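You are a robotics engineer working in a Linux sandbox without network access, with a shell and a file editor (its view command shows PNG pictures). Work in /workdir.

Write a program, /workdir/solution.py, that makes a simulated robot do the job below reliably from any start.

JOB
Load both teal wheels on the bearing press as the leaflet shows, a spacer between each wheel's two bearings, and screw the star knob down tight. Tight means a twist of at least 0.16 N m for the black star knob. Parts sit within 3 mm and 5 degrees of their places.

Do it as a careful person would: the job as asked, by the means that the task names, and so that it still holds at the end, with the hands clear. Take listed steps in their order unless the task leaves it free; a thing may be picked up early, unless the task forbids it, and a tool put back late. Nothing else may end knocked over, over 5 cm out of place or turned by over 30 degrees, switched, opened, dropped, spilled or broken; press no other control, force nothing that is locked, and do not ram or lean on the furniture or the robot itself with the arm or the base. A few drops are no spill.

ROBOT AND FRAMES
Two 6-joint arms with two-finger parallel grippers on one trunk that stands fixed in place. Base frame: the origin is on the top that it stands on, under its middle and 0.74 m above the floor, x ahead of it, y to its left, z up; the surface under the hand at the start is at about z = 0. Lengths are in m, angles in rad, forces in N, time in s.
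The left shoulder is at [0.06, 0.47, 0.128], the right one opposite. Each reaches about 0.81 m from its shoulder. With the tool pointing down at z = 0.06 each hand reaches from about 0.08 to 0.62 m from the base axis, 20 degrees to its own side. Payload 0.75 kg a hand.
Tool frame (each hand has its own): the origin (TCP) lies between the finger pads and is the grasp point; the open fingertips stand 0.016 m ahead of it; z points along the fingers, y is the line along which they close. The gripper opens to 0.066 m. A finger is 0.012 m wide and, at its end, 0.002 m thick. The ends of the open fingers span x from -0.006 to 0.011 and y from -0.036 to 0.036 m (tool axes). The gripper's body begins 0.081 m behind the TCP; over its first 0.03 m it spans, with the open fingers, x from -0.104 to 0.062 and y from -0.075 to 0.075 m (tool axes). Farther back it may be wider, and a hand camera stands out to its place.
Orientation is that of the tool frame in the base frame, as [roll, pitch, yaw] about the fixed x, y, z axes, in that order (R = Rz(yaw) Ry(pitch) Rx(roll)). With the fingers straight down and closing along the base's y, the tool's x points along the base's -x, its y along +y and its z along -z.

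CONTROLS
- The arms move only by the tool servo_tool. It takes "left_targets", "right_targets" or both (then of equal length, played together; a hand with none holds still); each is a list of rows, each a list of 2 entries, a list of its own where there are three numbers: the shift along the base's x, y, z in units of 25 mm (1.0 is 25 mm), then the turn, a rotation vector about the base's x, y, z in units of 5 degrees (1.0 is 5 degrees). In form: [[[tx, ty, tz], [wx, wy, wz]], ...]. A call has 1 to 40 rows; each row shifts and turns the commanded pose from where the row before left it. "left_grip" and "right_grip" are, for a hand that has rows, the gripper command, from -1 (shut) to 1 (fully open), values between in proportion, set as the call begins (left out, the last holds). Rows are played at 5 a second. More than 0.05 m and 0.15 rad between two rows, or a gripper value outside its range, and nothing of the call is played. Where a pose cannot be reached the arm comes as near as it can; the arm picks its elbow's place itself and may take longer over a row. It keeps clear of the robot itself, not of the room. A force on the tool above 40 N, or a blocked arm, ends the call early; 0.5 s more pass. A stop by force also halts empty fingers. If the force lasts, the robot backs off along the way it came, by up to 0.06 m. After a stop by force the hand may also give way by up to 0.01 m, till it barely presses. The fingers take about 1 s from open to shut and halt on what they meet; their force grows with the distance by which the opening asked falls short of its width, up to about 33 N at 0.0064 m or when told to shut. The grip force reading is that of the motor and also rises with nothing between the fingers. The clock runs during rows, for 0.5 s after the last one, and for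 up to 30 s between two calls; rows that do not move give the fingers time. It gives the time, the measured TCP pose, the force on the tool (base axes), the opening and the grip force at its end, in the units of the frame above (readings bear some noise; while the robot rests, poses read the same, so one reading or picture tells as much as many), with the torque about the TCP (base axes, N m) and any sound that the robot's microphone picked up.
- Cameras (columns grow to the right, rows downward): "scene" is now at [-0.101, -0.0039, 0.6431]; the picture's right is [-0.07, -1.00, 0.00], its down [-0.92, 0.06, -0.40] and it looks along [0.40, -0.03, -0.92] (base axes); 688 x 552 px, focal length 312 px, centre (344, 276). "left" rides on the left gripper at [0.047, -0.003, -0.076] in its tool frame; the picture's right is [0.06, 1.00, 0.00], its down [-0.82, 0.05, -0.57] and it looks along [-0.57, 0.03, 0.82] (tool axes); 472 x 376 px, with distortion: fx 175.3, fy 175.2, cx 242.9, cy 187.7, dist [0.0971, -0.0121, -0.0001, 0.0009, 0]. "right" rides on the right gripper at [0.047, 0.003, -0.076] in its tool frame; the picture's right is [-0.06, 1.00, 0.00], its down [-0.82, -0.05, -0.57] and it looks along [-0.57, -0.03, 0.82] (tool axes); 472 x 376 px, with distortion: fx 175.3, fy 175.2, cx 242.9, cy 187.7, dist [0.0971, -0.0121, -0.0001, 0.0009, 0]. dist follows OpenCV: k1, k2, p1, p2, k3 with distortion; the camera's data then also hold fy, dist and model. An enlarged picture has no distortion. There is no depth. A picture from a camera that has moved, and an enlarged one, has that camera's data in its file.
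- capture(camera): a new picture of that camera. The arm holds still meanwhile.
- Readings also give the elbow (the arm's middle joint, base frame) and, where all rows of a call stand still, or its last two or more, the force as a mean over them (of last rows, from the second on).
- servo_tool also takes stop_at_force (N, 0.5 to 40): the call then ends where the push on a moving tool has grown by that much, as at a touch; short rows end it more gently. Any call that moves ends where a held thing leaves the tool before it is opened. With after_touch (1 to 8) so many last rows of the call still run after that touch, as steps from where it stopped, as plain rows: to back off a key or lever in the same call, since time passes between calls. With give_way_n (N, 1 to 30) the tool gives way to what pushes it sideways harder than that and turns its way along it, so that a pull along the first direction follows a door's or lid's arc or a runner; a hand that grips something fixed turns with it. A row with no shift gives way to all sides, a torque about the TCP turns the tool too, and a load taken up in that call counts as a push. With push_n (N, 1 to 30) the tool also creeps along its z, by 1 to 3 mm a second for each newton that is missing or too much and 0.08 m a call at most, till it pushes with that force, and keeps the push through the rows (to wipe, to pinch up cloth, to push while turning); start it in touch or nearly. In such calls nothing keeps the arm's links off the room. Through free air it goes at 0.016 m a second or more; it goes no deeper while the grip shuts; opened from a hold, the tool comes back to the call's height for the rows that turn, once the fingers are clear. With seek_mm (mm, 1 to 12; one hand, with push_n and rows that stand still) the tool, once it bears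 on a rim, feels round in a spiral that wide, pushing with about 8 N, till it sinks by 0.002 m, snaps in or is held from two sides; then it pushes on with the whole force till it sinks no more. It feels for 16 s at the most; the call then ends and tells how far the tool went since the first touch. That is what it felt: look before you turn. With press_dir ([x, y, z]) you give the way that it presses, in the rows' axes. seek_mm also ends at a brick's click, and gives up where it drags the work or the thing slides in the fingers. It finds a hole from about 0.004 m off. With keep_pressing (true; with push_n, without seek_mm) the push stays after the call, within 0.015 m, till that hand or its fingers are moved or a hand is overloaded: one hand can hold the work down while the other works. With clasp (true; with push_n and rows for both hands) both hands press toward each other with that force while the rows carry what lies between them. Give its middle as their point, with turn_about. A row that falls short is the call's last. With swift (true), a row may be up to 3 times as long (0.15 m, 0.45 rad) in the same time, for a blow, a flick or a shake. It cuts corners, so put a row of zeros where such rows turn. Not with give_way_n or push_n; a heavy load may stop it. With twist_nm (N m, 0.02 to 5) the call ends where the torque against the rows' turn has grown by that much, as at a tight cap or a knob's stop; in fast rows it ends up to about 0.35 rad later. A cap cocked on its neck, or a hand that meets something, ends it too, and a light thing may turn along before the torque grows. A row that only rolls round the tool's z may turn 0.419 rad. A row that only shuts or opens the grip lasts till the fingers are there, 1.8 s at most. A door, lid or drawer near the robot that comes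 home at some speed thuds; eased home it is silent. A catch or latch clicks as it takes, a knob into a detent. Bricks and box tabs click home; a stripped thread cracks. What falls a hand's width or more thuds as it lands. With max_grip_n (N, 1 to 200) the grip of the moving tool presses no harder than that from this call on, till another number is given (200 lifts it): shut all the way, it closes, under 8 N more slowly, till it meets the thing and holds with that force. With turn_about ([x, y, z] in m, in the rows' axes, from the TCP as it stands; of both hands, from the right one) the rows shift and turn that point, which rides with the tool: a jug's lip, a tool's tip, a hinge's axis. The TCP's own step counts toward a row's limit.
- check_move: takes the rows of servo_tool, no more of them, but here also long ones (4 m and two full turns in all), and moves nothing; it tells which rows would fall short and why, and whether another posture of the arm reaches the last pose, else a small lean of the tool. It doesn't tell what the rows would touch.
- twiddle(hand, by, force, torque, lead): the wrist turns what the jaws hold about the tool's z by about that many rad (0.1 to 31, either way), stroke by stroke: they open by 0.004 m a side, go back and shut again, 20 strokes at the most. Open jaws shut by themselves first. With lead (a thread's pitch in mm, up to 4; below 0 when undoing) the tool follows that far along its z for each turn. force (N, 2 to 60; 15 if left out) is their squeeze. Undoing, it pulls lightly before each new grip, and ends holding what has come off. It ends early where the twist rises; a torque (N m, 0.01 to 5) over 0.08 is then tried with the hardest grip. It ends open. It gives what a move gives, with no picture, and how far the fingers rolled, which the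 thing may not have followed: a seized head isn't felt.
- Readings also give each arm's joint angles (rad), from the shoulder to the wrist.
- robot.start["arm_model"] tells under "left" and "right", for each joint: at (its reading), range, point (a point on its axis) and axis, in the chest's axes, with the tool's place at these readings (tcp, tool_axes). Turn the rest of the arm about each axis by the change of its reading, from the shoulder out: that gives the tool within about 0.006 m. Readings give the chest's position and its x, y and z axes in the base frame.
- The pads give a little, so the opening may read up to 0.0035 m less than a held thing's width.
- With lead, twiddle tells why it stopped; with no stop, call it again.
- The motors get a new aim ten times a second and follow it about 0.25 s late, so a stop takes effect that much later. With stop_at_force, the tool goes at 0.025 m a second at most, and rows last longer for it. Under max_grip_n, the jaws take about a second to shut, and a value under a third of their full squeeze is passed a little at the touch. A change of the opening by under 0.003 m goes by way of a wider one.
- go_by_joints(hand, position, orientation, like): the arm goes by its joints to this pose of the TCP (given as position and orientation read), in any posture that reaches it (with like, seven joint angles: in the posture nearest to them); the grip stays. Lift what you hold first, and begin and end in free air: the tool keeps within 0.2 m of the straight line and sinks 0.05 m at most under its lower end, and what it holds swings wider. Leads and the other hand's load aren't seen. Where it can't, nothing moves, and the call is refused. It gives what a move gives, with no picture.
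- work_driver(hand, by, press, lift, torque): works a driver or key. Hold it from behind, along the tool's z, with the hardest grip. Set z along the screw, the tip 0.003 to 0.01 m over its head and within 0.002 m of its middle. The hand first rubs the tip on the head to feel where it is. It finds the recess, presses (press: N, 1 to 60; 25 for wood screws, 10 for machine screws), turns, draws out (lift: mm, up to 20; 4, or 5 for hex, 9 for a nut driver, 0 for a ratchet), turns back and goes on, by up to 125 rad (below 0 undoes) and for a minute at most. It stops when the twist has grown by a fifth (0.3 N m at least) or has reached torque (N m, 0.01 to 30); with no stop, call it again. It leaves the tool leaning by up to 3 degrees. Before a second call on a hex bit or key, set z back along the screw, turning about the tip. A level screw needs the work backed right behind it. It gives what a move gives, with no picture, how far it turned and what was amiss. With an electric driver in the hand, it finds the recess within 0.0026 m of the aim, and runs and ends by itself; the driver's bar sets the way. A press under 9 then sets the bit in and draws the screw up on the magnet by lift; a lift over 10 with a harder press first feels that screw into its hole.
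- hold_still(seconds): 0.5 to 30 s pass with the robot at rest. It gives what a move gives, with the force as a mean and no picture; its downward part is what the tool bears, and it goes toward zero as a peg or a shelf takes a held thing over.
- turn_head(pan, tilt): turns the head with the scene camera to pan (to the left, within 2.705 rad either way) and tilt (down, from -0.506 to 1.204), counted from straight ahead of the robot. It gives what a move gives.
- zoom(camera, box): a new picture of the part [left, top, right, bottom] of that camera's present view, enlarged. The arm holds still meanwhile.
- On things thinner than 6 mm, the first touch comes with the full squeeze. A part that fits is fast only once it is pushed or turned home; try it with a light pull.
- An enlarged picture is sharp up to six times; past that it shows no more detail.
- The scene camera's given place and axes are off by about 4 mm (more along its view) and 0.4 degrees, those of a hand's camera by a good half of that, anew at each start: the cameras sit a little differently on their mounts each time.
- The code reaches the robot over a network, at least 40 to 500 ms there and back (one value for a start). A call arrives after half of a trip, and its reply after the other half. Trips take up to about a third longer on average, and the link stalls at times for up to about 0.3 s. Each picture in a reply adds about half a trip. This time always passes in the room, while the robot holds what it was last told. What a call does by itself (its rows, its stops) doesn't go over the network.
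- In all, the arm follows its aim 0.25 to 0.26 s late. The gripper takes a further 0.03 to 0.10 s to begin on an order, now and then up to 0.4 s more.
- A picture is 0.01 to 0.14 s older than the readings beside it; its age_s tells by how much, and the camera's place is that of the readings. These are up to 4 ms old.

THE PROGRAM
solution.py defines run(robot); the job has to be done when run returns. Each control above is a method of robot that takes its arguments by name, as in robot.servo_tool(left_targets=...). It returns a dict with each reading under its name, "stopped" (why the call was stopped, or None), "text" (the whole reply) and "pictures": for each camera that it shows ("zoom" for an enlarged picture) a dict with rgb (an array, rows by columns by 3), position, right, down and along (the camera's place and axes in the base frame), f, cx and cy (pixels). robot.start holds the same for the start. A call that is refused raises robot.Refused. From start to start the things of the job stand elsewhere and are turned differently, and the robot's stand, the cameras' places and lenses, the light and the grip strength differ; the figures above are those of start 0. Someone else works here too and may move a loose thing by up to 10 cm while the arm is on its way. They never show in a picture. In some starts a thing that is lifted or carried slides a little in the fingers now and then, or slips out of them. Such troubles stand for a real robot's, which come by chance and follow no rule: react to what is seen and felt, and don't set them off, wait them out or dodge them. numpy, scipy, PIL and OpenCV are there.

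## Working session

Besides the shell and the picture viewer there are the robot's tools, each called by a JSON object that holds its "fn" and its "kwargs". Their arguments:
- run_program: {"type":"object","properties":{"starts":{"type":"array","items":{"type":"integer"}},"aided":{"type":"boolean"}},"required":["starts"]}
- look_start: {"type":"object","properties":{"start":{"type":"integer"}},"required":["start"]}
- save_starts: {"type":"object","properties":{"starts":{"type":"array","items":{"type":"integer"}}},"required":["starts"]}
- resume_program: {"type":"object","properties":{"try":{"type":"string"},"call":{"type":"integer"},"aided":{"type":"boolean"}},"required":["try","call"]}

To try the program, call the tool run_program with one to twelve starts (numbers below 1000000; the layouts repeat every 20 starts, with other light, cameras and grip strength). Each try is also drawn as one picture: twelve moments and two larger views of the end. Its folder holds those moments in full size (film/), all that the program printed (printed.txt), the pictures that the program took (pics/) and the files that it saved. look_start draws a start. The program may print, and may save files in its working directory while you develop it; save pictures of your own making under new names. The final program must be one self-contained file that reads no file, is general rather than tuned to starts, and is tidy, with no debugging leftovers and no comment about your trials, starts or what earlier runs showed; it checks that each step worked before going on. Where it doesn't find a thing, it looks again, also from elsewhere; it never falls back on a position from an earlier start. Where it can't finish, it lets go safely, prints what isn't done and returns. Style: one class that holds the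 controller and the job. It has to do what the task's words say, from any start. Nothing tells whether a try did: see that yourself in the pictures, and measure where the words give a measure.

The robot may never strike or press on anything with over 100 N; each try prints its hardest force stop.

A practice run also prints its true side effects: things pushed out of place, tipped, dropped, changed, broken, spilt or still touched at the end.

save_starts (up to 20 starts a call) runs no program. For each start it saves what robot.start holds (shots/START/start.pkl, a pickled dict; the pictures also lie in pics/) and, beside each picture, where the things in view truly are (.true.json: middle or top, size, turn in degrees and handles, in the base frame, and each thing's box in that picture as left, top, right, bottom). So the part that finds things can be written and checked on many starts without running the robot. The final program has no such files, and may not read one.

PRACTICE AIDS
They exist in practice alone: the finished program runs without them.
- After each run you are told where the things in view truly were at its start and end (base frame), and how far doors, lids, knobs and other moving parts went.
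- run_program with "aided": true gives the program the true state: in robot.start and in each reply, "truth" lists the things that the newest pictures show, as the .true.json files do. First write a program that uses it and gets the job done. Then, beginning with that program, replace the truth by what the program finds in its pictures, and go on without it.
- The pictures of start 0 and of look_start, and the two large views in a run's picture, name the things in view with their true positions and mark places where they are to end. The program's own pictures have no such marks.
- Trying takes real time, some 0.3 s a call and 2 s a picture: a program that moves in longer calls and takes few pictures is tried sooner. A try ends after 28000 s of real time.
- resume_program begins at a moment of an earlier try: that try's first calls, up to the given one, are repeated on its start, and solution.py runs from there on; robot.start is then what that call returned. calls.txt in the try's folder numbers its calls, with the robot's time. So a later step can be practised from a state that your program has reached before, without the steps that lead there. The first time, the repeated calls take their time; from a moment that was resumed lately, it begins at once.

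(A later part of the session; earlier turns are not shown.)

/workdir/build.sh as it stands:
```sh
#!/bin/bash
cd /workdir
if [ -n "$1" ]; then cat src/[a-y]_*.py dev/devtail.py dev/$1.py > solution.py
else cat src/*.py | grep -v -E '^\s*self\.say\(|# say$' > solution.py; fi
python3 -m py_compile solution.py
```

```bash
cd /workdir && cat src/e_job.py
```

```text
    # ---------------------------------------------------------------- picking

    def choose(self, things, lean, hands):
        """The hand, the thing and the lean that make the best grasp; None if there is none."""
        choices = [(self.grasp_cost(hand, thing, lean, self.obstacles(thing)), hand, thing, lean)
                   for thing in things for hand in hands]
        cost, *choice = min(choices, key=lambda choice: choice[0], default=[np.inf])
        return choice if cost < np.inf else None

    def reaches_rod(self, hand, lean, spare):
        tip = self.press["place"] + ROD * UP + self.offset(hand)
        beyond = spare * unit(flat(tip - self.shoulder(hand)))
        return self.posture(hand, np.r_[(tip + beyond)[:2], TRAVEL], tool_axes(self.outward(hand, tip), lean)) is not None

    def offset(self, hand):
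        """How far from its place on the map a hand sees the press."""
        return self.rod[hand]["tip"] - self.press["place"] - ROD * UP if hand in self.rod else np.zeros(3)

    def recognise(self, hand, view, kind, place, axes=np.eye(3)):
        """The loose part of a kind that a hand's picture shows at a place; None if there is none.
        One on its side is given as if it stood, with its x along its true axis, for a grasp across its middle."""
        place, axes, share = self.examine(view, kind, place, axes)
        offset, eye = self.offset(hand), view["eye"]
        middle = place - HEIGHT[kind] / 2 * axes[:, 2]
        if share < SURE[kind] or self.hides(self.press["place"] + offset, 0.01, eye, middle):
            return None
        if kind == "knob" and (angle(axes[:, 2], unit(eye - place)) > 60 * DEG or coloured(self.colour_at(view, place, 9))):
            return None
        floor = self.floor_at(middle - offset) + offset[2]
        if kind in ROLLERS and on_side(axes):
            middle = at_height(eye, middle, floor + RADIUS[kind])
            if share < 0.62 or kind != "drift" and coloured(self.colour_at(view, middle, 2)):
                return None
            return {"kind": kind, "place": middle + (DEPTH[kind] - GIRTH) * UP, "lying": True,
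                    "axes": turn(UP * np.arctan2(axes[1, 2], axes[0, 2]))}
        if kind == "spacer":
            # It is too small to tell its distance well by its size, so what it stands on gives its height.
            on_peg = floor - offset[2] < PEG and place[2] - HEIGHT[kind] - offset[2] > PEG - 7 * MM
            place, axes = at_height(eye, place, (PEG + offset[2] if on_peg else floor) + HEIGHT[kind]), np.eye(3)
            self.say("  spacer on peg", on_peg, "size says %.1f" % ((middle[2] - HEIGHT[kind] / 2 - offset[2]) * 1000))
        return {"kind": kind, "place": place, "axes": axes}

    def hunt(self, kind):
        """Looks for a part from above with the hands' cameras, first where it was last had, and puts it on the map."""
        collar = self.press["place"]
        last = collar if self.left_at is None else self.left_at
        cells = plane(np.zeros(3), (0.13, 0.27, 0.41), np.arange(-0.42, 0.43, 0.14)).reshape(-1, 3)
        spots = [flat(last), flat(collar), *sorted(cells, key=lambda cell: np.linalg.norm(cell - last))]
        self.tag = "hunt"  # say
        for spot, floor in zip(spots, [BOARD[2], self.floor_at(collar)] + [BOARD[2]] * len(cells)):
            guess = {"kind": kind, "place": spot + (floor + HEIGHT[kind]) * UP, "axes": np.eye(3)}
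            hand = min(HANDS, key=lambda hand: np.linalg.norm(spot - self.shoulder(hand)))
            self.take_over(hand)
            tool = self.lookdown(hand, spot)
            if tool is None:
                continue
            view, offset = self.look(hand, guess["place"], 0.1), flat(self.offset(hand))
            for place, _ in self.clues(view, kind, guess["place"], 0.08)[:6]:
                if self.unmapped(kind, place - offset):
                    thing = self.recognise(hand, self.look(hand, place, 0.005 + 1.6 * RADIUS[kind]), kind, place)
                    if thing and self.unmapped(kind, thing["place"] - offset):
                        self.say("FOUND", thing)
                        thing["place"] = thing["place"] - offset
                        self.things = [other for other in self.things
                                       if other["kind"] != "peg" or not covers(thing, other["place"], 0)] + [thing]
                        return True
        return False

    def unmapped(self, kind, place):
        """Whether a part of a kind at this place would be one that isn't on the map."""
        return self.on_bench(place) and not any(covers(other, place, 0.005) for other in self.things
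                                                if other["kind"] in (kind, "knob", *ROLLERS))

    def lookdown(self, hand, spot):
        """Brings a hand's camera high over a spot; returns None if the arm can't get there."""
        for side in (0, 1, -1, 2, -2):
            azimuth = self.outward(hand, spot) + 0.9 * side + self.sidestep()
            place, tool = flat(spot - 0.05 * heading(azimuth)) + (TRAVEL + 0.01) * UP, tool_axes(azimuth, LEAN)
            joints = self.posture(hand, place, tool)
            wide = gripper_points(0.066)
            if (joints is not None and not self.crowding(place + wide[:, :3] @ tool.T, wide[:, 3], self.obstacles())
                    and self.allowed(hand, [joints])):
                self.travel(hand, place, tool, gap=0.066)
                return tool
        return None

    def take_over(self, hand):
        """Gets the other hand out of the way, and this one ready to work over the kit."""
        self.park(HANDS[hand == "left"])
        self.rise(hand)
        self.level[hand] = self.kit_level[hand]

    def candidates(self, kind):
        """The parts to choose from: the one that was dropped or set down, else all of the kind."""
        if self.missing(kind) and (self.left_at is not None or not any(thing["kind"] == kind for thing in self.things)):
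            if not self.hunt(kind):
                self.troubles += 1  # a search of the whole bench counts for two tries
                raise RuntimeError(f"a {kind} is nowhere to be seen")
        things = [thing for thing in self.things if thing["kind"] == kind]
        if self.left_at is None:
            return things
        return [min(things, key=lambda thing: apart(thing["place"], self.left_at))]

    def held_lean(self):
        """The lean of the tool at which the held part would stand upright."""
        axis = self.hold[1][:, 2]
        return np.arctan2(axis[0], -axis[2])

    def fetch(self, kind):
        """Gets a part upright into a hand that reaches the rod. One that lay on its side, has tipped in the
        fingers, is in the wrong hand or keeps failing is set down and taken anew."""
        lean = 0 if kind == "knob" else LEAN
        for spare in (0.02, 0.01, 0):
            able = [hand for hand in self.rod if self.reaches_rod(hand, lean, spare)]
            if able:
                break
        else:
            raise RuntimeError("no hand reaches the rod")
        tipped = self.holding(kind) and not self.attempt(self.sight_held, kind)
        failing = tipped or bool(self.tried) and self.troubles % 3 == 2
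        for _ in range(3):
            if not self.holding(kind):
                things = self.candidates(kind)
                choice = not failing and self.choose(things, lean, able) or self.choose(things, LEAN, HANDS)
                if not choice:
                    raise RuntimeError(f"no {kind} is in reach")
                self.pick(*choice)
            if self.hand in able and abs(self.held_lean() - lean) < 12 * DEG and not failing:
                return
            self.set_down(kind, self.hand if self.hand in able else able[0], lean)
            failing = False
        raise RuntimeError(f"the {kind} doesn't come to sit well in the fingers")

    def sight_part(self, hand, thing, tool):
        """Looks at a part from above; returns it as the hand sees it."""
        kind, guess = thing["kind"], thing["place"]
        self.travel(hand, self.lookout(thing, tool), tool, 4 * MM, gap=0.066)
        view = self.look(hand, guess, 0.035 + RADIUS[kind])
        hits = []
        for top in (guess[2], *(np.array([0, BOARD[2], PEG]) + HEIGHT[kind])):
            around = at_height(np.array(self.scene["position"]), guess, top)
            hits += [(score / (1 + (np.linalg.norm(place - around) / 0.025) ** 2), place)
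                     for place, score in self.clues(view, kind, around, 0.03)]
        places = [place for _, place in sorted(hits, key=lambda hit: -hit[0])[:4]] + [guess]
        seen = next(filter(None, (self.recognise(hand, view, kind, place, thing["axes"]) for place in places)), None)
        if not seen:
            self.phantoms.append(guess)
            raise RuntimeError(f"the {kind} isn't where it was")
        place, axes = seen["place"], seen["axes"]
        slant = angle(axes[:, 2], UP)
        if kind in ("bearing", "wheel") and slant < 5 * DEG and "lying" not in seen:
            righting, tcp = turn_onto(axes[:, 2], UP), view["tool"][0]
            self.level[hand] = self.kit_level[hand] = righting @ self.level[hand]
            place, axes, view = tcp + righting @ (place - tcp), np.eye(3), self.view_of(hand, view["picture"])
        elif slant < {"wheel": 0, "knob": 9}.get(kind, 16) * DEG:  # nothing on the bench is low enough for less
            axes = stood_up(axes)
        if kind == "wheel":
            axes = self.along_spokes(view, place, axes)
        return dict(seen, place=place, axes=axes)

    def locate(self, view, kind, guess, axes, span, **options):
        """The pose of a part that is known to be within a span of a guess."""
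        starts = [guess] + [place for place, _ in self.search(view, "hole" if kind == "knob" else kind, guess, span)[:1]]
        place, axes, share = max((self.fit(view, kind, start, axes, reach=25, **options) for start in starts),
                                 key=lambda found: found[2])
        if share < 0.6 * SURE[kind]:
            raise RuntimeError(f"the {kind} doesn't show where it should be")
        return at_height(view["eye"], place, guess[2]) if kind == "spacer" else place, axes

    def pick(self, hand, thing, lean):
        """Takes a part up and sees how it sits in the fingers."""
        kind = thing["kind"]
        self.say("---", kind, hand, thing["place"] * 1000, "tilt", thing["axes"][:2, 2] / DEG)
        self.tag = "pick%d" % self.loaded  # say
        self.take_over(hand)
        seen, azimuth = thing, self.outward(hand, thing["place"])
        try:
            azimuth, axes = self.plan_grasp(hand, thing, lean, self.obstacles(thing))
            for _ in range(3):
                seen = self.sight_part(hand, seen, axes)
                prisms = self.obstacles(thing, seen["place"] - thing["place"])
                azimuth, axes = self.plan_grasp(hand, seen, lean, prisms, azimuth)
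                if np.linalg.norm(turn_of(axes @ self.pose(hand)[1].T)) < 0.6:
                    break
            else:
                raise RuntimeError(f"the looks at the {kind} don't agree")
        finally:
            self.tried.append((hand, thing["place"], azimuth))
        self.say("  az %.0f" % (azimuth / DEG), "lying" in seen)
        point = self.straddle(hand, seen, axes, self.grasp_point(kind, lean))
        self.grip(hand, 0)
        if not self.holds(hand, kind):
            self.grip(hand, min(self.gap(hand) + 0.012, 0.066))
            raise RuntimeError(f"the fingers didn't close on the {kind}")
        self.hand, self.hold, self.left_at = hand, (point, self.pose(hand)[1].T @ seen["axes"]), None
        if "lying" in seen:
            across = tool_axes(0, lean - 90 * DEG).T
            self.hold = point - (DEPTH[kind] - GIRTH) * self.hold[1][:, 2] + HEIGHT[kind] / 2 * across[:, 2], across
        thing["kind"] = "peg"
        if not self.glide(hand, 0.05 * UP, 0.04):
            raise RuntimeError(f"the {kind} didn't come up")
        if "lying" not in seen:
            self.sight_held(kind)
        self.say("held", (self.hold[0] - self.grasp_point(kind, lean)) * 1000, (tool_axes(0, lean) @ self.hold[1])[:2, 2] / DEG, "%.1f" % (self.gap(hand) * 1000))

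    def straddle(self, hand, thing, axes, point):
        """Lowers the open fingers beside a part, for its top to come to a point of the tool; returns where it came."""
        kind, place, axis = thing["kind"], thing["place"], thing["axes"][:, 2]
        hover = (DEPTH[kind] + 0.015) * axis
        self.move(hand, place - axes @ point + hover, axes, 1 * MM, WIDTH[kind] + (0.008 if kind == "wheel" else 0.012))
        for span in (0.014, 0.008, 0.008):
            if "lying" not in thing:
                view = self.look(hand, place, 0.8 * RADIUS[kind] + span + 0.002)
                place = self.locate(view, kind, place, thing["axes"], span, tilt=6 if kind == "knob" else 1, twist=3)[0]
            way = place - self.pose(hand)[1] @ point - self.pose(hand)[0]
            if np.linalg.norm(np.cross(way, axis)) < 1 * MM + 2 * MM * np.linalg.norm(flat(axis)):
                break
            self.move(hand, self.pose(hand)[0] + way + hover, axes, 0.7 * MM)
        goal = place - self.pose(hand)[1] @ point
        self.glide(hand, ((goal - self.pose(hand)[0]) @ axis) * axis, 0.02, touch=8)
        if (self.pose(hand)[0] - goal) @ axis > 3.5 * MM:
            self.glide(hand, ((goal - self.aimed_pose(hand)[0]) @ axis - 1 * MM) * axis, 0.01, touch=20)
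        self.say("  down", (self.pose(hand)[0] - goal) * 1000)
        short = (self.pose(hand)[0] - goal) @ axis
        if short > (7.5 if kind == "spacer" or "lying" in thing else 3.5) * MM:  # their floor may be higher than thought
            raise RuntimeError(f"the fingers didn't get down beside the {kind}")
        return point - axes.T @ axis * min(short, 1.5 * MM)

    def holds(self, hand, kind):
        return -4 * MM < self.gap(hand) - WIDTH[kind] < 3 * MM

    def holding(self, kind):
        """Whether the part that was taken up is still between the fingers."""
        if self.hold is not None and not self.holds(self.hand, kind):
            self.hold = None
        return self.hold is not None

    def release(self, gap):
        self.hold = None
        self.grip(self.hand, gap)

    def sight_held(self, kind):
        """Looks how the part sits in the fingers; returns its place and the picture."""
        tcp, tool = self.pose(self.hand)
        view = self.look(self.hand, tcp + tool @ self.hold[0], 0.75 * RADIUS[kind] + 0.008)
        tcp, tool = view["tool"]
        place, axes = self.locate(view, kind, tcp + tool @ self.hold[0], tool @ self.hold[1], 0.008,
                                  tilt=0.5 if kind in ("spacer", "bearing") else 4, twist=5)
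        self.hold = tool.T @ (place - tcp), tool.T @ axes
        return place, view

    def free_spots(self, kind, near):
        """Yields a part of a kind as it would stand on each free spot of board and table, nearest first."""
        prisms, room = self.obstacles(), max(RADIUS[kind] + 0.02, 0.045)
        spots = plane(np.zeros(3), np.arange(0.11, 0.45, 0.025), np.arange(-0.36, 0.37, 0.03)).reshape(-1, 3)
        for spot in sorted(spots, key=lambda spot: np.linalg.norm(spot - near)):
            floor = min(self.floor_at(spot - [room, 0, 0]), BOARD[2])
            if not self.crowding(spot[None], room, prisms[prisms[:, 2] > floor]):
                yield {"kind": kind, "place": spot + (floor + HEIGHT[kind]) * UP, "axes": np.eye(3)}

    def set_down(self, kind, receiver, next_lean):
        """Stands the held part on a free spot from which the receiving hand can take it.
        One that was taken up on its side is turned far enough to settle on its end."""
        hand, prisms = self.hand, self.obstacles()
        lean = np.clip(self.held_lean(), -33 * DEG, LEAN)
        self.take_over(hand)
        self.tag = "set"  # say
        choices = []
        for thing in self.free_spots(kind, [0.22, 0.22 * self.shoulder(hand)[1] + 0.32 * self.shoulder(receiver)[1], 0]):
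            cost = self.grasp_cost(hand, thing, lean, prisms) + self.grasp_cost(receiver, thing, next_lean, prisms)
            choices += [(cost, thing)] * bool(cost < np.inf)
            if len(choices) == 16:
                break
        for _, thing in sorted(choices, key=lambda choice: choice[0]):
            _, _, axes, postures = next(self.grasps(hand, thing, lean, prisms))
            if self.allowed(hand, postures):
                break
        else:
            raise RuntimeError(f"there is no place to set the {kind} down")
        self.say("SET DOWN", thing["place"] * 1000, "lean %.0f" % (lean / DEG))
        self.travel(hand, thing["place"] + self.offset(hand) * UP - axes @ self.hold[0] + 0.018 * UP, axes, 3 * MM)
        self.glide(hand, -0.024 * UP, 0.01, touch=8)
        thing["axes"] = stood_up(self.pose(hand)[1] @ self.hold[1])
        self.release(WIDTH[kind] + 0.012)
        self.hand, self.left_at = None, thing["place"]
        self.things.append(thing)
        self.rise(hand)

    # ---------------------------------------------------------------- the rod

    def sidestep(self):
        """By how much to change the side from which the rod is looked at, after a failure."""
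        return (0, 0.35, -0.35)[self.troubles % 3]

    def sight_rod(self, hand):
        """Learns from two sides where the bare rod stands for this hand, and how the hand truly leans there."""
        tip = self.press["place"] + ROD * UP
        azimuth = self.outward(hand, tip) + self.sidestep()
        axes, tcps, levers = tool_axes(azimuth, LEAN), [], []
        for side in (-1, 1):
            self.travel(hand, tip + 0.055 * UP + 0.045 * side * heading(azimuth), axes, 3 * MM, gap=0.066)
            if side < 0 and not self.calibrate_camera(hand):
                print(f"The {hand} fingertips didn't show well; going on with the camera's given place.")
            view = self.look(hand, tip - 0.03 * UP, 0.05)
            rods = []
            for guess, _ in self.search(view, "collar", tip - ROD * UP, 0.04)[:3]:
                collar, _, share = self.fit(view, "collar", guess, np.eye(3), loose=(10, 10, 10), tilt=1)
                seen, clarity = self.find_tip(view, collar + ROD * UP, 0.018)
                rods += [(share + clarity, collar, seen)] * bool(share > 0.5 and clarity > 0.3)
            if not rods:
                raise RuntimeError("the rod isn't to be seen")
            _, collar, seen = max(rods, key=lambda rod: rod[0])
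            tcps.append(view["tool"][0])
            levers.append(np.array([view["eye"], collar, seen]) - tcps[-1])
        tcps, levers, righting = np.array(tcps), np.array(levers), np.eye(3)
        for _ in range(4):
            # The rod stands upright, and it seems to pass the hand along the line on which the hand has moved.
            eyes, collars, tips = tcps + (levers @ righting.T).swapaxes(0, 1)
            collar, tip = (crossing(list(zip(eyes, ends))) for ends in (collars, tips))
            first, second = (at_height(eye, end, tip[2]) - tcp for eye, end, tcp in zip(eyes, tips, tcps))
            swivel = turn_onto(unit(flat(first - second)), unit(flat(tcps[1] - tcps[0])))
            righting = swivel @ turn_onto(unit(tip - collar), UP) @ righting
        if abs(np.linalg.norm(tip - collar) - ROD) > 8 * MM:
            raise RuntimeError("the two looks at the rod don't agree")
        self.level[hand] = self.kit_level[hand] = righting @ self.level[hand]
        self.rod[hand] = {"tip": tip, "level": self.level[hand], "aim": np.zeros(3)}
        self.say(hand, "rod", tip * 1000, turn_of(self.level[hand]) / DEG)

    def sight_tip(self, hand):
        """Finds the rod's tip near where this hand last saw it."""
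        tip = self.rod[hand]["tip"]
        for span, least in ((0.011, 0.3), (0.025, 0.4)):
            seen, clarity = self.find_tip(self.look(hand, tip, span + 0.009), tip, span)
            if clarity > least:
                return seen
        raise RuntimeError("the rod's tip isn't where it was")

    def centre_over_rod(self, kind, azimuth, lean):
        """Brings the held part's bore just over the rod's tip."""
        hand, rod = self.hand, self.rod[self.hand]
        self.level[hand] = rod["level"]
        axes = tool_axes(azimuth, lean)
        aside = (0.032 if kind == "wheel" else RADIUS[kind] + 0.016) * heading(azimuth)
        self.travel(hand, rod["tip"] - axes @ self.hold[0] + (HEIGHT[kind] + 0.022) * UP - aside, axes, 2 * MM)
        tip = rod["tip"] = self.sight_tip(hand)
        over = (HEIGHT[kind] + 0.008) * UP + INWARD * unit(flat(self.shoulder(hand) - tip)) + rod["aim"]
        place = tip + over - axes @ self.hold[0]
        self.move(hand, place + 0.008 * UP, axes, 3 * MM)
        for _ in range(6):
            self.move(hand, place, axes, 0.7 * MM)
            part, view = self.sight_held(kind)
            if kind in ROLLERS:
                tip = self.tip_through_bore(kind, part, view, rod["tip"], 2.5 * MM)
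            place = tip + over - view["tool"][1] @ self.hold[0]
            if apart(tip + over, part) < 0.7 * MM:
                break

    def tip_through_bore(self, kind, part, view, guess, span):
        """A guess at the rod's tip, drawn to what shows through the held part's bore as far as that is clear and near."""
        seen, clarity = self.find_tip(view, guess, span, (kind, part))
        return guess + (seen - guess) * np.clip(4 * clarity - 1 - apart(seen, guess) / span, 0, 1)

    def correct_aim(self, kind):
        """Learns from where the rod's tip shows under a part that has missed it, and checks how the part sits now."""
        rod, (tcp, tool) = self.rod[self.hand], self.pose(self.hand)
        part = tcp + tool @ self.hold[0]
        under = part - HEIGHT[kind] * UP
        tip = self.tip_through_bore(kind, part, self.look(self.hand, part, 0.015), under, 3.5 * MM)
        rod["aim"] = 0.7 * rod["aim"] + 0.25 * flat(tip - under)
        self.sight_held(kind)

    def height(self, aimed=False):
        """How high the held part's top is over the collar, or would be if nothing were in its way."""
        tcp, tool = self.aimed_pose(self.hand) if aimed else self.pose(self.hand)
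        return (tcp + tool @ self.hold[0] - self.rod[self.hand]["tip"])[2] + ROD

    def jiggle(self, hand):
        """Presses down lightly and circles a little, to free a part that has caught on an edge."""
        place, axes = self.aimed_pose(hand)
        circle = [2 * MM * heading(a) for a in np.arange(8) * np.pi / 4]
        self.follow(hand, [place - 5 * MM * UP + aside for aside in [0] + circle + [0]], axes)

    def thread(self, kind):
        """Leads the held part down the rod and lets go of it just over its place."""
        hand, rod = self.hand, self.rod[self.hand]
        touching = ROD + HEIGHT[kind]
        self.tag = "put%d" % self.loaded  # say
        for _ in range(4):
            self.centre_over_rod(kind, self.outward(hand, rod["tip"]) + self.sidestep(), LEAN)
            self.glide(hand, (touching - 0.013 - self.height(aimed=True)) * UP, 0.012)
            self.say("entered %.1f" % ((touching - self.height()) * 1000), "aim", rod["aim"][:2] * 1000)
            if self.height() < touching - 5 * MM:
                break
            self.correct_aim(kind)
        else:
            raise RuntimeError(f"the {kind} didn't go on the rod")
        into_pocket = kind == "bearing" and ORDER[self.loaded - 1] == "wheel"
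        release = HOME[self.loaded] + (0.009 if into_pocket or not self.loaded else 0 if kind == "wheel" else 0.003)
        for attempt in range(3):
            if attempt:
                self.jiggle(hand)
            way = release - self.height(aimed=True)
            if way < -1 * MM:
                self.glide(hand, way * UP, 0.025, touch=10)
            if self.height() < release + 3.5 * MM:
                break
        self.say("release at %.1f" % ((self.height() - HOME[self.loaded]) * 1000), attempt)
        self.release(WIDTH[kind] + 0.008)

    def height_on_rod(self, kind):
        """How far over its home the last part put on the rod lies; None if it doesn't show there."""
        hand, rod = self.hand, self.rod[self.hand]
        self.level[hand] = rod["level"]
        azimuth = self.outward(hand, rod["tip"]) + self.sidestep()
        self.travel(hand, rod["tip"] + 0.04 * UP - 0.06 * heading(azimuth), tool_axes(azimuth, LEAN), 3 * MM, gap=0.066)
        tip = self.sight_tip(hand)
        home = tip + (HOME[self.loaded] - ROD) * UP
        view = self.look(hand, (home + tip) / 2, 0.8 * RADIUS[kind] + 0.02)
        fits = [self.fit(view, kind, home + rise * UP, np.eye(3), reach=10, loose=(2, 2, 6), tilt=2)
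                for rise in np.arange(0, tip[2] - home[2] + HEIGHT[kind], 0.006)]
        place, _, share = max(fits, key=lambda found: found[2])
        on_axis = crossing([(view["eye"], place), (tip, home)])
        self.say("on rod", kind, (place - home) * 1000, "%.2f" % share, "ray %.1f" % ((on_axis - home)[2] * 1000))
        proud = ((on_axis + place) / 2 - home)[2] - (kind == "spacer") * 2 * MM  # a spacer looks nearer than it is
        return proud if share > 0.4 and apart(on_axis, tip) < 2 * MM and proud > -6 * MM else None

    def tamp(self, kind, proud):
        """Presses the last part down with a fingertip on either side of the rod."""
        hand, tip = self.hand, self.rod[self.hand]["tip"]
        axes = tool_axes(self.outward(hand, tip), LEAN)
        gap = max(WIDTH[kind] / 2 + BORE[kind] - 1 * MM, 0.011)
        self.move(hand, tip + 0.012 * UP - axes @ FINGERTIP, axes, 0.7 * MM, gap)
        for depth in (proud + 3 * MM, -2 * MM, -2 * MM):
            way = tip[2] + HOME[self.loaded] - ROD + depth - (self.aimed_pose(hand)[0] + axes @ FINGERTIP)[2]
            if way < -1 * MM:
                self.glide(hand, way * UP, 0.02, touch=12)
            if depth < 0:
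                self.jiggle(hand)
        self.rise(hand)

    def seat(self, kind):
        """Checks the last part on the rod and presses it home if it stands proud; returns whether it is on the rod."""
        self.tag = "check%d" % self.loaded  # say
        for tamps_left in (2, 1, 0):
            proud = self.height_on_rod(kind)
            if proud is None or proud < 3 * MM:
                return proud is not None
            if tamps_left:
                self.tamp(kind, proud)
        print(f"The {kind} stays {proud / MM:.0f} mm proud; the knob will have to press it home.")
        return True
```

```bash
cd /workdir && cat src/f_work.py src/z_run.py; cat p.sh
```

```text
    # ---------------------------------------------------------------- the knob

    def wound_back(self, hand):
        """The azimuth at the rod from which the wrist has the most room to roll clockwise."""
        out = self.rod[hand]["tip"] - self.shoulder(hand)
        return np.arctan2(out[1], out[0]) - 0.5

    def wind(self, hand, by, **options):
        """Rolls the wrist clockwise while the hand sinks with the thread; returns whether it ran through."""
        count = int(abs(by) / 0.12) + 1
        spin = self.command[hand][:, 2] * by / count  # about any other axis the tool would wobble
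        row = [(spin * PITCH / (2 * np.pi) / 0.025).tolist(), (spin / (5 * DEG)).tolist()]
        return self.send(hand, [row] * count, self.aim[hand] + [0, 0, 0, 0, 0, by * self.sense(hand)], **options)

    def wind_to(self, hand, axes):
        """Rolls the free wrist. How the tool wobbles in about half a turn tells where its commanded axis truly lies."""
        by = (self.reach_for(hand, self.aimed_pose(hand)[0], axes) - self.aim[hand])[5] * self.sense(hand)
        axis, before = self.command[hand][:, 2], self.reading(hand)[1][:, 2]
        if not self.wind(hand, by):
            raise RuntimeError("the wrist was stopped as it turned back")
        if np.cos(by) < -0.25:
            error = np.linalg.lstsq(np.eye(3) - turn(-axis * by), self.reading(hand)[1][:, 2] - before, rcond=0.1)[0]
            self.say("  wobble", error / DEG)
            self.command[hand] = turn_onto(axis, unit(axis + error)) @ self.command[hand]

    def start_knob(self):
        """Sets the held knob on the cone of the rod's tip, turns it into the thread and lets go."""
        hand, rod = self.hand, self.rod[self.hand]
        azimuth = self.wound_back(hand)
        self.tag = "knob"  # say
        for ahead in (1.1, -0.9, 3.1, 1.1):
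            rod["aim"] = ahead * MM * heading(azimuth)
            self.centre_over_rod("knob", azimuth, 0)
            self.glide(hand, (ROD + HEIGHT["knob"] - 0.006 - self.height(aimed=True)) * UP, 0.012)
            touched = self.pose(hand)[0]
            self.play(hand, [self.aim[hand]] * 5, push_n=6, seek_mm=4)
            self.aim[hand] = self.joints(hand)
            went = self.pose(hand)[0] - touched
            self.say("seek", went * 1000, "sunk %.1f" % ((ROD + HEIGHT["knob"] - self.height()) * 1000), "found at", tool_axes(azimuth, 0).T @ (self.pose(hand)[0] + self.pose(hand)[1] @ self.hold[0] - rod["tip"]) * 1000)
            if not self.holding("knob"):
                raise RuntimeError("the knob has left the fingers")
            if np.linalg.norm(flat(went)) < (4.5 if went[2] < -2 * MM else 3) * MM:  # else it has slid off
                break
        else:
            raise RuntimeError("the knob didn't find the rod")
        try:
            self.wind(hand, 5 * LOBE, twist_nm=TIGHT)
        finally:
            self.release(0.066)

    def sight_knob(self, near):
        """The pose of the knob on the rod and whether the rod's end shows in it; None if it doesn't sit there."""
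        hand, rod = self.hand, self.rod[self.hand]
        self.level[hand] = rod["level"]
        top, axes = np.r_[near[:2], rod["tip"][2] + 0.01], tool_axes(self.wound_back(hand) - abs(self.sidestep()), 0)
        self.rise(hand)
        if apart(self.pose(hand)[0], top) < 0.03:
            self.wind_to(hand, axes)
        self.travel(hand, top + 0.04 * UP, axes, 2 * MM, gap=0.066)
        view = self.look(hand, top, 0.04)
        starts = [top] + [place for place, _ in self.search(view, "knob", top, 0.02)[:1]]
        place, axes, share = max((self.examine(view, "knob", start) for start in starts), key=lambda found: found[2])
        self.say("knob on rod", (place - rod["tip"]) * 1000, "%.2f" % share)
        if share < 0.4 or apart(place, top) > 0.025 or abs(place - top)[2] > 0.015 or angle(axes[:, 2], UP) > 12 * DEG:
            return None
        # Seen from aside, the rod's bright end shows in the hole only once the knob is down.
        end, face = self.colour_at(view, place - (HOME[-1] - ROD) * UP, 1.5), self.colour_at(view, place, 9)
        self.say("  end/face", end.mean(), face.mean())
        return place, axes, end.mean() > 1.3 * face.mean()

    def grasp_knob(self, top, axes):
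        """Winds the wrist back and closes the fingers on the knob near this pose; returns where it saw its top."""
        hand, first = self.hand, self.wound_back(self.hand)
        # With the camera towards a lobe, the fingers lie in valleys.
        tool = tool_axes(first - (first - np.arctan2(axes[1, 0], axes[0, 0])) % LOBE, 0)
        self.wind_to(hand, tool)
        for _ in range(3):
            self.move(hand, top + self.grasp_point("knob", 0), tool, 1 * MM)
            view = self.look(hand, top, 0.03)
            top, axes = self.locate(view, "knob", top, axes, 0.008, tilt=2, twist=5)
            self.say("  knob off", view["tool"][1].T @ (top - view["tool"][0]) * 1000, "twist %.1f" % (((np.arctan2(axes[1, 0], axes[0, 0]) - np.arctan2(view["tool"][1][1, 0], view["tool"][1][0, 0])) / DEG + 30) % 60 - 30))
            miss = top + self.grasp_point("knob", 0) - view["tool"][0]
            if np.linalg.norm(flat(miss)) < 1.5 * MM and abs(miss[2]) < 3 * MM:
                break
        self.grip(hand, 0)
        if not self.holds(hand, "knob"):
            raise RuntimeError("the knob isn't between the fingers")
        return top

    def stroke(self, free):
        """Turns the held knob as far as the wrist goes; returns whether it got tight. Free lists the twists
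        that it took to turn the knob while it was loose."""
        hand = self.hand
        if self.wind(hand, 4 * LOBE, twist_nm=TIGHT):
            free.append(self.twist(hand))
            return False
        while self.aim[hand][5] * self.sense(hand) < 2.95 and self.wind(hand, 0.03) and self.holds(hand, "knob"):
            self.say("  twist", self.twist(hand), "%.3f" % self.joints(hand)[5], "free", free)
            if self.twist(hand) - np.median(free or TIGHT / 2) > 1.6 * TIGHT:
                return True
        return False

    def screw(self, top, axes):
        """Turns the knob at this pose, stroke by stroke, till it is tight; returns where it is then."""
        hand, free = self.hand, []
        self.move(hand, top + 0.04 * UP)
        for _ in range(16):
            try:
                top = self.grasp_knob(top, axes)
                tight = self.stroke(free)
                tcp, tool = self.pose(hand)
                self.say("stroke", (tcp - self.grasp_point("knob", 0) - top) * 1000, self.state[hand + "_wrist_force"], self.twist(hand), "%.1f" % (self.gap(hand) * 1000))
                top, axes = np.r_[tcp[:2], top[2]], turn(UP * np.arctan2(tool[1, 0], tool[0, 0]))
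            finally:
                self.grip(hand, 0.066)
            if tight:
                return top
        raise RuntimeError("the knob doesn't get tight")

    def twist(self, hand):
        """The torque with which the hand turns clockwise, seen from above."""
        return self.state[hand + "_torque"][2]

    def fasten(self):
        """Screws the knob down tight and checks that it has come home; returns whether it is on the rod."""
        rod = self.rod[self.hand]
        before = self.sight_knob(rod["tip"])
        if before:
            first = rod.setdefault("knob", before[0])
            after = self.sight_knob(self.screw(*before[:2]))
            if not after or not after[2] and (first - after[0])[2] < 5 * MM:
                raise RuntimeError("the knob is tight, but hasn't come down to its place")
        return before is not None

    # ---------------------------------------------------------------- the job

    def review(self):
        """Surveys the bench anew, and follows the press if it has been moved."""
        before = self.press
        self.tag = "survey"  # say
        self.survey()
        self.say("survey", self.press["place"] * 1000, " ".join("%s%s" % (t["kind"][:2], (t["place"][:2] * 1000).astype(int)) for t in self.things if t["kind"] != "peg"))
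        if before and np.linalg.norm(self.press["place"] - before["place"]) > 0.008:
            for rod in self.rod.values():
                rod["tip"] = rod["tip"] + self.press["place"] - before["place"]
        for hand in HANDS:
            if not self.loaded and hand not in self.rod and self.reaches_rod(hand, LEAN, 0.012):
                self.tag = "rod"  # say
                self.take_over(hand)
                self.sight_rod(hand)

    def finish(self, kind):
        """Sees to it that the part last had in a hand is home; returns whether it is on the rod at all."""
        return self.hand in self.rod and (self.fasten() if kind == "knob" else self.seat(kind))

    def load(self, kind):
        """Takes the job on from where it stands till the next part is home."""
        if not self.holding(kind) and self.finish(kind):
            return
        self.fetch(kind)
        if kind == "knob":
            self.start_knob()
        else:
            self.thread(kind)
        if not self.finish(kind):
            raise RuntimeError(f"the {kind} isn't on the rod")

    def attempt(self, action, *arguments):
        """Runs an action; tells what went wrong, if anything, and returns whether it went through."""
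        try:
            action(*arguments)
            return True
        except (RuntimeError, ValueError, self.robot.Refused) as trouble:
            print(f"Step {self.loaded + 1}: {trouble}.")
            self.say("TROUBLE", trouble)
            return False

    def let_go(self):
        """Puts down what is still held, and takes the hands clear."""
        if self.hand and self.holding(ORDER[self.loaded]):
            self.attempt(self.set_down, ORDER[self.loaded], self.hand, LEAN)
        for hand in HANDS:
            self.attempt(self.park, hand)

    def work(self):
        while self.loaded < len(ORDER) and self.troubles < 9:
            mapped = (self.loaded and not self.troubles) or self.attempt(self.review)
            if mapped and self.attempt(self.load, ORDER[self.loaded]):
                self.loaded += 1
                self.hand, self.left_at, self.tried, self.phantoms, self.troubles = None, None, [], [], 0
            else:
                self.troubles += 1
                if self.hand and self.left_at is None and not self.holding(ORDER[self.loaded]):
                    self.left_at = self.pose(self.hand)[0]
        self.let_go()
        if self.loaded < len(ORDER):
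            print("Not done: " + ", ".join(ORDER[self.loaded:]) + " still to be put on, and the knob to be tightened.")
        else:
            print("Both wheels are loaded and the knob is tight.")


def run(robot):
    WheelPress(robot).work()
#!/bin/bash
# p.sh run [grep pattern]
for d in runs/$1*; do echo "== $d"; grep -v '^ *$' $d/printed.txt | grep -E "${2:-.}"; done
```

```bash
cd /workdir && ./build.sh x8 && cp -r src src_048
```

```text
(no output)
```

{"fn": "run_program", "kwargs": {"starts": [249,268,269,275]}}

```text
start 249: the program ran to its end; ended at 986 s after 517 calls; force stops 0; side effects: none; picture: runs/048_start249/film.png
truly, at the start (base frame, m): bearing press middle [0.276, 0.004, 0.071], turned 112.0 degrees; blue sealed bearing middle [0.244, 0.129, 0.026], turned -89.0 degrees; bearing spacer middle [0.242, 0.249, 0.027], turned -89.0 degrees; teal stunt wheel middle [0.367, 0.211, 0.042], turned -89.0 degrees; blue sealed bearing middle [0.243, 0.189, 0.026], turned -89.0 degrees; red press drift middle [0.405, 0.087, 0.019], turned -179.0 degrees; blue sealed bearing middle [0.249, -0.131, 0.026], turned -89.0 degrees; bearing spacer middle [0.251, -0.251, 0.027], turned -89.0 degrees; teal stunt wheel middle [0.375, -0.209, 0.042], turned -89.0 degrees; blue sealed bearing middle [0.25, -0.191, 0.026], turned -89.0 degrees; red press drift middle [0.189, -0.244, 0.015], turned -87.0 degrees; black star knob middle [0.327, -0.32, 0.026], turned -89.0 degrees; wheel press kit board middle [0.351, 0.001, 0.018], turned -89.0 degrees; wheel press leaflet middle [0.626, 0.03, 0.133], turned -90.0 degrees; grease pot middle [0.276, -0.505, 0.023], turned -100.0 degrees; threadlock dropper middle [0.376,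 -0.51, 0.039], turned 90.0 degrees
truly, at the end (base frame, m): bearing press middle [0.276, 0.003, 0.071], turned 112.0 degrees; blue sealed bearing middle [0.276, 0.003, 0.083], turned -42.0 degrees; bearing spacer middle [0.276, 0.004, 0.054], turned -96.0 degrees; teal stunt wheel middle [0.276, 0.004, 0.054], turned -130.0 degrees; blue sealed bearing middle [0.276, 0.004, 0.045], turned -107.0 degrees; red press drift middle [0.276, 0.004, 0.111], turned -134.0 degrees; blue sealed bearing middle [0.276, 0.003, 0.1], turned -76.0 degrees; teal stunt wheel middle [0.276, 0.003, 0.092], turned -54.0 degrees; blue sealed bearing middle [0.276, 0.004, 0.062], turned -76.0 degrees; red press drift middle [0.276, 0.004, 0.073], turned 126.0 degrees; black star knob middle [0.276, 0.003, 0.127], turned -18.0 degrees; threadlock dropper middle [0.376, -0.51, 0.039], turned 90.0 degrees; grease pot middle [0.276, -0.505, 0.023], turned -100.0 degrees; lube dropper middle [0.376, 0.56, 0.039], turned 90.0 degrees; paste pot middle [0.276, 0.565, 0.021], turned -100.0 degrees; purple stunt peg middle [0.466, -0.51, 0.025], turned 90.0 degrees
]   end/face 0.41536903 0.18292673
Both wheels are loaded and the knob is tight.
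[517 986s] END 11

start 268: the program ran to its end; ended at 949 s after 495 calls; force stops 0; side effects: none; picture: runs/048_start268/film.png
truly, at the start (base frame, m): bearing press middle [0.246, 0.012, 0.071], turned -90.0 degrees; blue sealed bearing middle [0.202, 0.143, 0.026], turned -90.0 degrees; bearing spacer middle [0.203, 0.263, 0.027], turned -91.0 degrees; teal stunt wheel middle [0.328, 0.222, 0.042], turned -90.0 degrees; blue sealed bearing middle [0.203, 0.203, 0.026], turned -90.0 degrees; red press drift middle [0.222, 0.368, 0.019], turned 151.0 degrees; blue sealed bearing middle [0.2, -0.117, 0.026], turned -90.0 degrees; bearing spacer middle [0.199, -0.237, 0.027], turned -91.0 degrees; teal stunt wheel middle [0.324, -0.198, 0.042], turned -90.0 degrees; blue sealed bearing middle [0.199, -0.177, 0.026], turned -90.0 degrees; red press drift middle [0.183, -0.347, 0.019], turned -153.0 degrees; black star knob middle [0.273, -0.308, 0.026], turned -90.0 degrees; wheel press kit board middle [0.306, 0.012, 0.018], turned -90.0 degrees; wheel press leaflet middle [0.576, 0.03, 0.133], turned -90.0 degrees; threadlock dropper middle [0.326, -0.51, 0.039], turned 90.0 degrees; grease pot middle [0.226, -0.505, 0.023], turned -100.0 degrees
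truly, at the end (base frame, m): bearing press middle [0.248, 0.01, 0.071], turned -93.0 degrees; blue sealed bearing middle [0.248, 0.01, 0.083], turned -94.0 degrees; bearing spacer middle [0.248, 0.01, 0.054], turned -117.0 degrees; teal stunt wheel middle [0.248, 0.011, 0.054], turned -134.0 degrees; blue sealed bearing middle [0.248, 0.01, 0.045], turned -96.0 degrees; red press drift middle [0.248, 0.011, 0.073], turned 51.0 degrees; blue sealed bearing middle [0.248, 0.01, 0.1], turned -85.0 degrees; teal stunt wheel middle [0.248, 0.01, 0.092], turned -50.0 degrees; blue sealed bearing middle [0.248, 0.01, 0.062], turned -87.0 degrees; red press drift middle [0.248, 0.01, 0.111], turned 78.0 degrees; black star knob middle [0.248, 0.01, 0.127], turned -16.0 degrees; threadlock dropper middle [0.326, -0.51, 0.039], turned 90.0 degrees; purple stunt peg middle [0.416, -0.51, 0.025], turned 90.0 degrees; grease pot middle [0.226, -0.505, 0.023], turned -100.0 degrees; lube dropper middle [0.326, 0.56, 0.039], turned 90.0 degrees; teal stunt peg middle [0.416, 0.56, 0.025], turned 90.0 degrees
]   end/face 0.29354706 0.15610938
Both wheels are loaded and the knob is tight.
[495 948s] END 11

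start 269: the program ran to its end; ended at 1101 s after 489 calls; force stops 0; side effects: none; picture: runs/048_start269/film.png
truly, at the start (base frame, m): bearing press middle [0.276, 0.004, 0.071], turned 112.0 degrees; blue sealed bearing middle [0.244, 0.129, 0.026], turned -89.0 degrees; bearing spacer middle [0.242, 0.249, 0.027], turned -89.0 degrees; teal stunt wheel middle [0.367, 0.211, 0.042], turned -89.0 degrees; blue sealed bearing middle [0.243, 0.189, 0.026], turned -89.0 degrees; red press drift middle [0.405, 0.087, 0.019], turned -179.0 degrees; blue sealed bearing middle [0.249, -0.131, 0.026], turned -89.0 degrees; bearing spacer middle [0.251, -0.251, 0.027], turned -89.0 degrees; teal stunt wheel middle [0.375, -0.209, 0.042], turned -89.0 degrees; blue sealed bearing middle [0.25, -0.191, 0.026], turned -89.0 degrees; red press drift middle [0.189, -0.244, 0.015], turned -87.0 degrees; black star knob middle [0.327, -0.32, 0.026], turned -89.0 degrees; wheel press kit board middle [0.351, 0.001, 0.018], turned -89.0 degrees; wheel press leaflet middle [0.626, 0.03, 0.133], turned -90.0 degrees; grease pot middle [0.276, -0.505, 0.023], turned -100.0 degrees; threadlock dropper middle [0.376, -0.51, 0.039], turned 90.0 degrees
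truly, at the end (base frame, m): bearing press middle [0.276, 0.004, 0.071], turned 112.0 degrees; blue sealed bearing middle [0.276, 0.004, 0.083], turned -103.0 degrees; bearing spacer middle [0.276, 0.003, 0.054], turned -93.0 degrees; teal stunt wheel middle [0.276, 0.004, 0.054], turned -133.0 degrees; blue sealed bearing middle [0.276, 0.004, 0.045], turned -108.0 degrees; red press drift middle [0.276, 0.004, 0.111], turned -122.0 degrees; blue sealed bearing middle [0.276, 0.004, 0.1], turned -76.0 degrees; teal stunt wheel middle [0.276, 0.004, 0.092], turned -54.0 degrees; red press drift middle [0.276, 0.003, 0.073], turned 126.0 degrees; black star knob middle [0.276, 0.004, 0.127], turned -19.0 degrees; threadlock dropper middle [0.376, -0.51, 0.039], turned 90.0 degrees; grease pot middle [0.276, -0.505, 0.023], turned -100.0 degrees; lube dropper middle [0.376, 0.56, 0.039], turned 90.0 degrees; paste pot middle [0.276, 0.565, 0.021], turned -100.0 degrees; purple stunt peg middle [0.466, -0.51, 0.025], turned 90.0 degrees; teal stunt peg middle [0.466, 0.56, 0.025], turned 90.0 degrees
   end/face 0.29120025 0.15730949
Both wheels are loaded and the knob is tight.
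[489 1100s] END 11

start 275: the program ran to its end; ended at 1010 s after 555 calls; force stops 0; side effects: none; picture: runs/048_start275/film.png
truly, at the start (base frame, m): bearing press middle [0.239, 0.015, 0.071], turned -91.0 degrees; blue sealed bearing middle [0.196, 0.146, 0.026], turned -91.0 degrees; bearing spacer middle [0.197, 0.266, 0.027], turned -91.0 degrees; teal stunt wheel middle [0.322, 0.224, 0.042], turned -91.0 degrees; blue sealed bearing middle [0.197, 0.206, 0.026], turned -91.0 degrees; red press drift middle [0.266, 0.324, 0.019], turned -57.0 degrees; blue sealed bearing middle [0.192, -0.114, 0.026], turned -91.0 degrees; bearing spacer middle [0.191, -0.234, 0.027], turned -91.0 degrees; teal stunt wheel middle [0.316, -0.196, 0.042], turned -91.0 degrees; blue sealed bearing middle [0.191, -0.174, 0.026], turned -91.0 degrees; red press drift middle [0.332, -0.106, 0.019], turned 84.0 degrees; black star knob middle [0.265, -0.305, 0.026], turned -91.0 degrees; wheel press kit board middle [0.299, 0.014, 0.018], turned -91.0 degrees; wheel press leaflet middle [0.588, -0.007, 0.133], turned -90.0 degrees
truly, at the end (base frame, m): bearing press middle [0.239, 0.015, 0.071], turned -91.0 degrees; blue sealed bearing middle [0.239, 0.015, 0.083], turned -90.0 degrees; bearing spacer middle [0.239, 0.015, 0.092], turned -124.0 degrees; teal stunt wheel middle [0.239, 0.015, 0.054], turned -128.0 degrees; blue sealed bearing middle [0.239, 0.015, 0.045], turned -91.0 degrees; red press drift middle [0.239, 0.015, 0.073], turned -117.0 degrees; blue sealed bearing middle [0.239, 0.015, 0.1], turned -91.0 degrees; bearing spacer middle [0.239, 0.015, 0.054], turned -80.0 degrees; teal stunt wheel middle [0.239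, 0.015, 0.092], turned -45.0 degrees; blue sealed bearing middle [0.239, 0.015, 0.062], turned -83.0 degrees; red press drift middle [0.239, 0.015, 0.111], turned 85.0 degrees; black star knob middle [0.239, 0.015, 0.127], turned -9.0 degrees; lube dropper middle [0.326, 0.51, 0.039], turned 90.0 degrees; threadlock dropper middle [0.326, -0.56, 0.039], turned 90.0 degrees; teal stunt peg middle [0.416, 0.51, 0.025], turned 90.0 degrees; paste pot middle [0.226, 0.515, 0.021], turned -100.0 degrees
   end/face 0.38256273 0.16801436
Both wheels are loaded and the knob is tight.
[555 1010s] END 11
```

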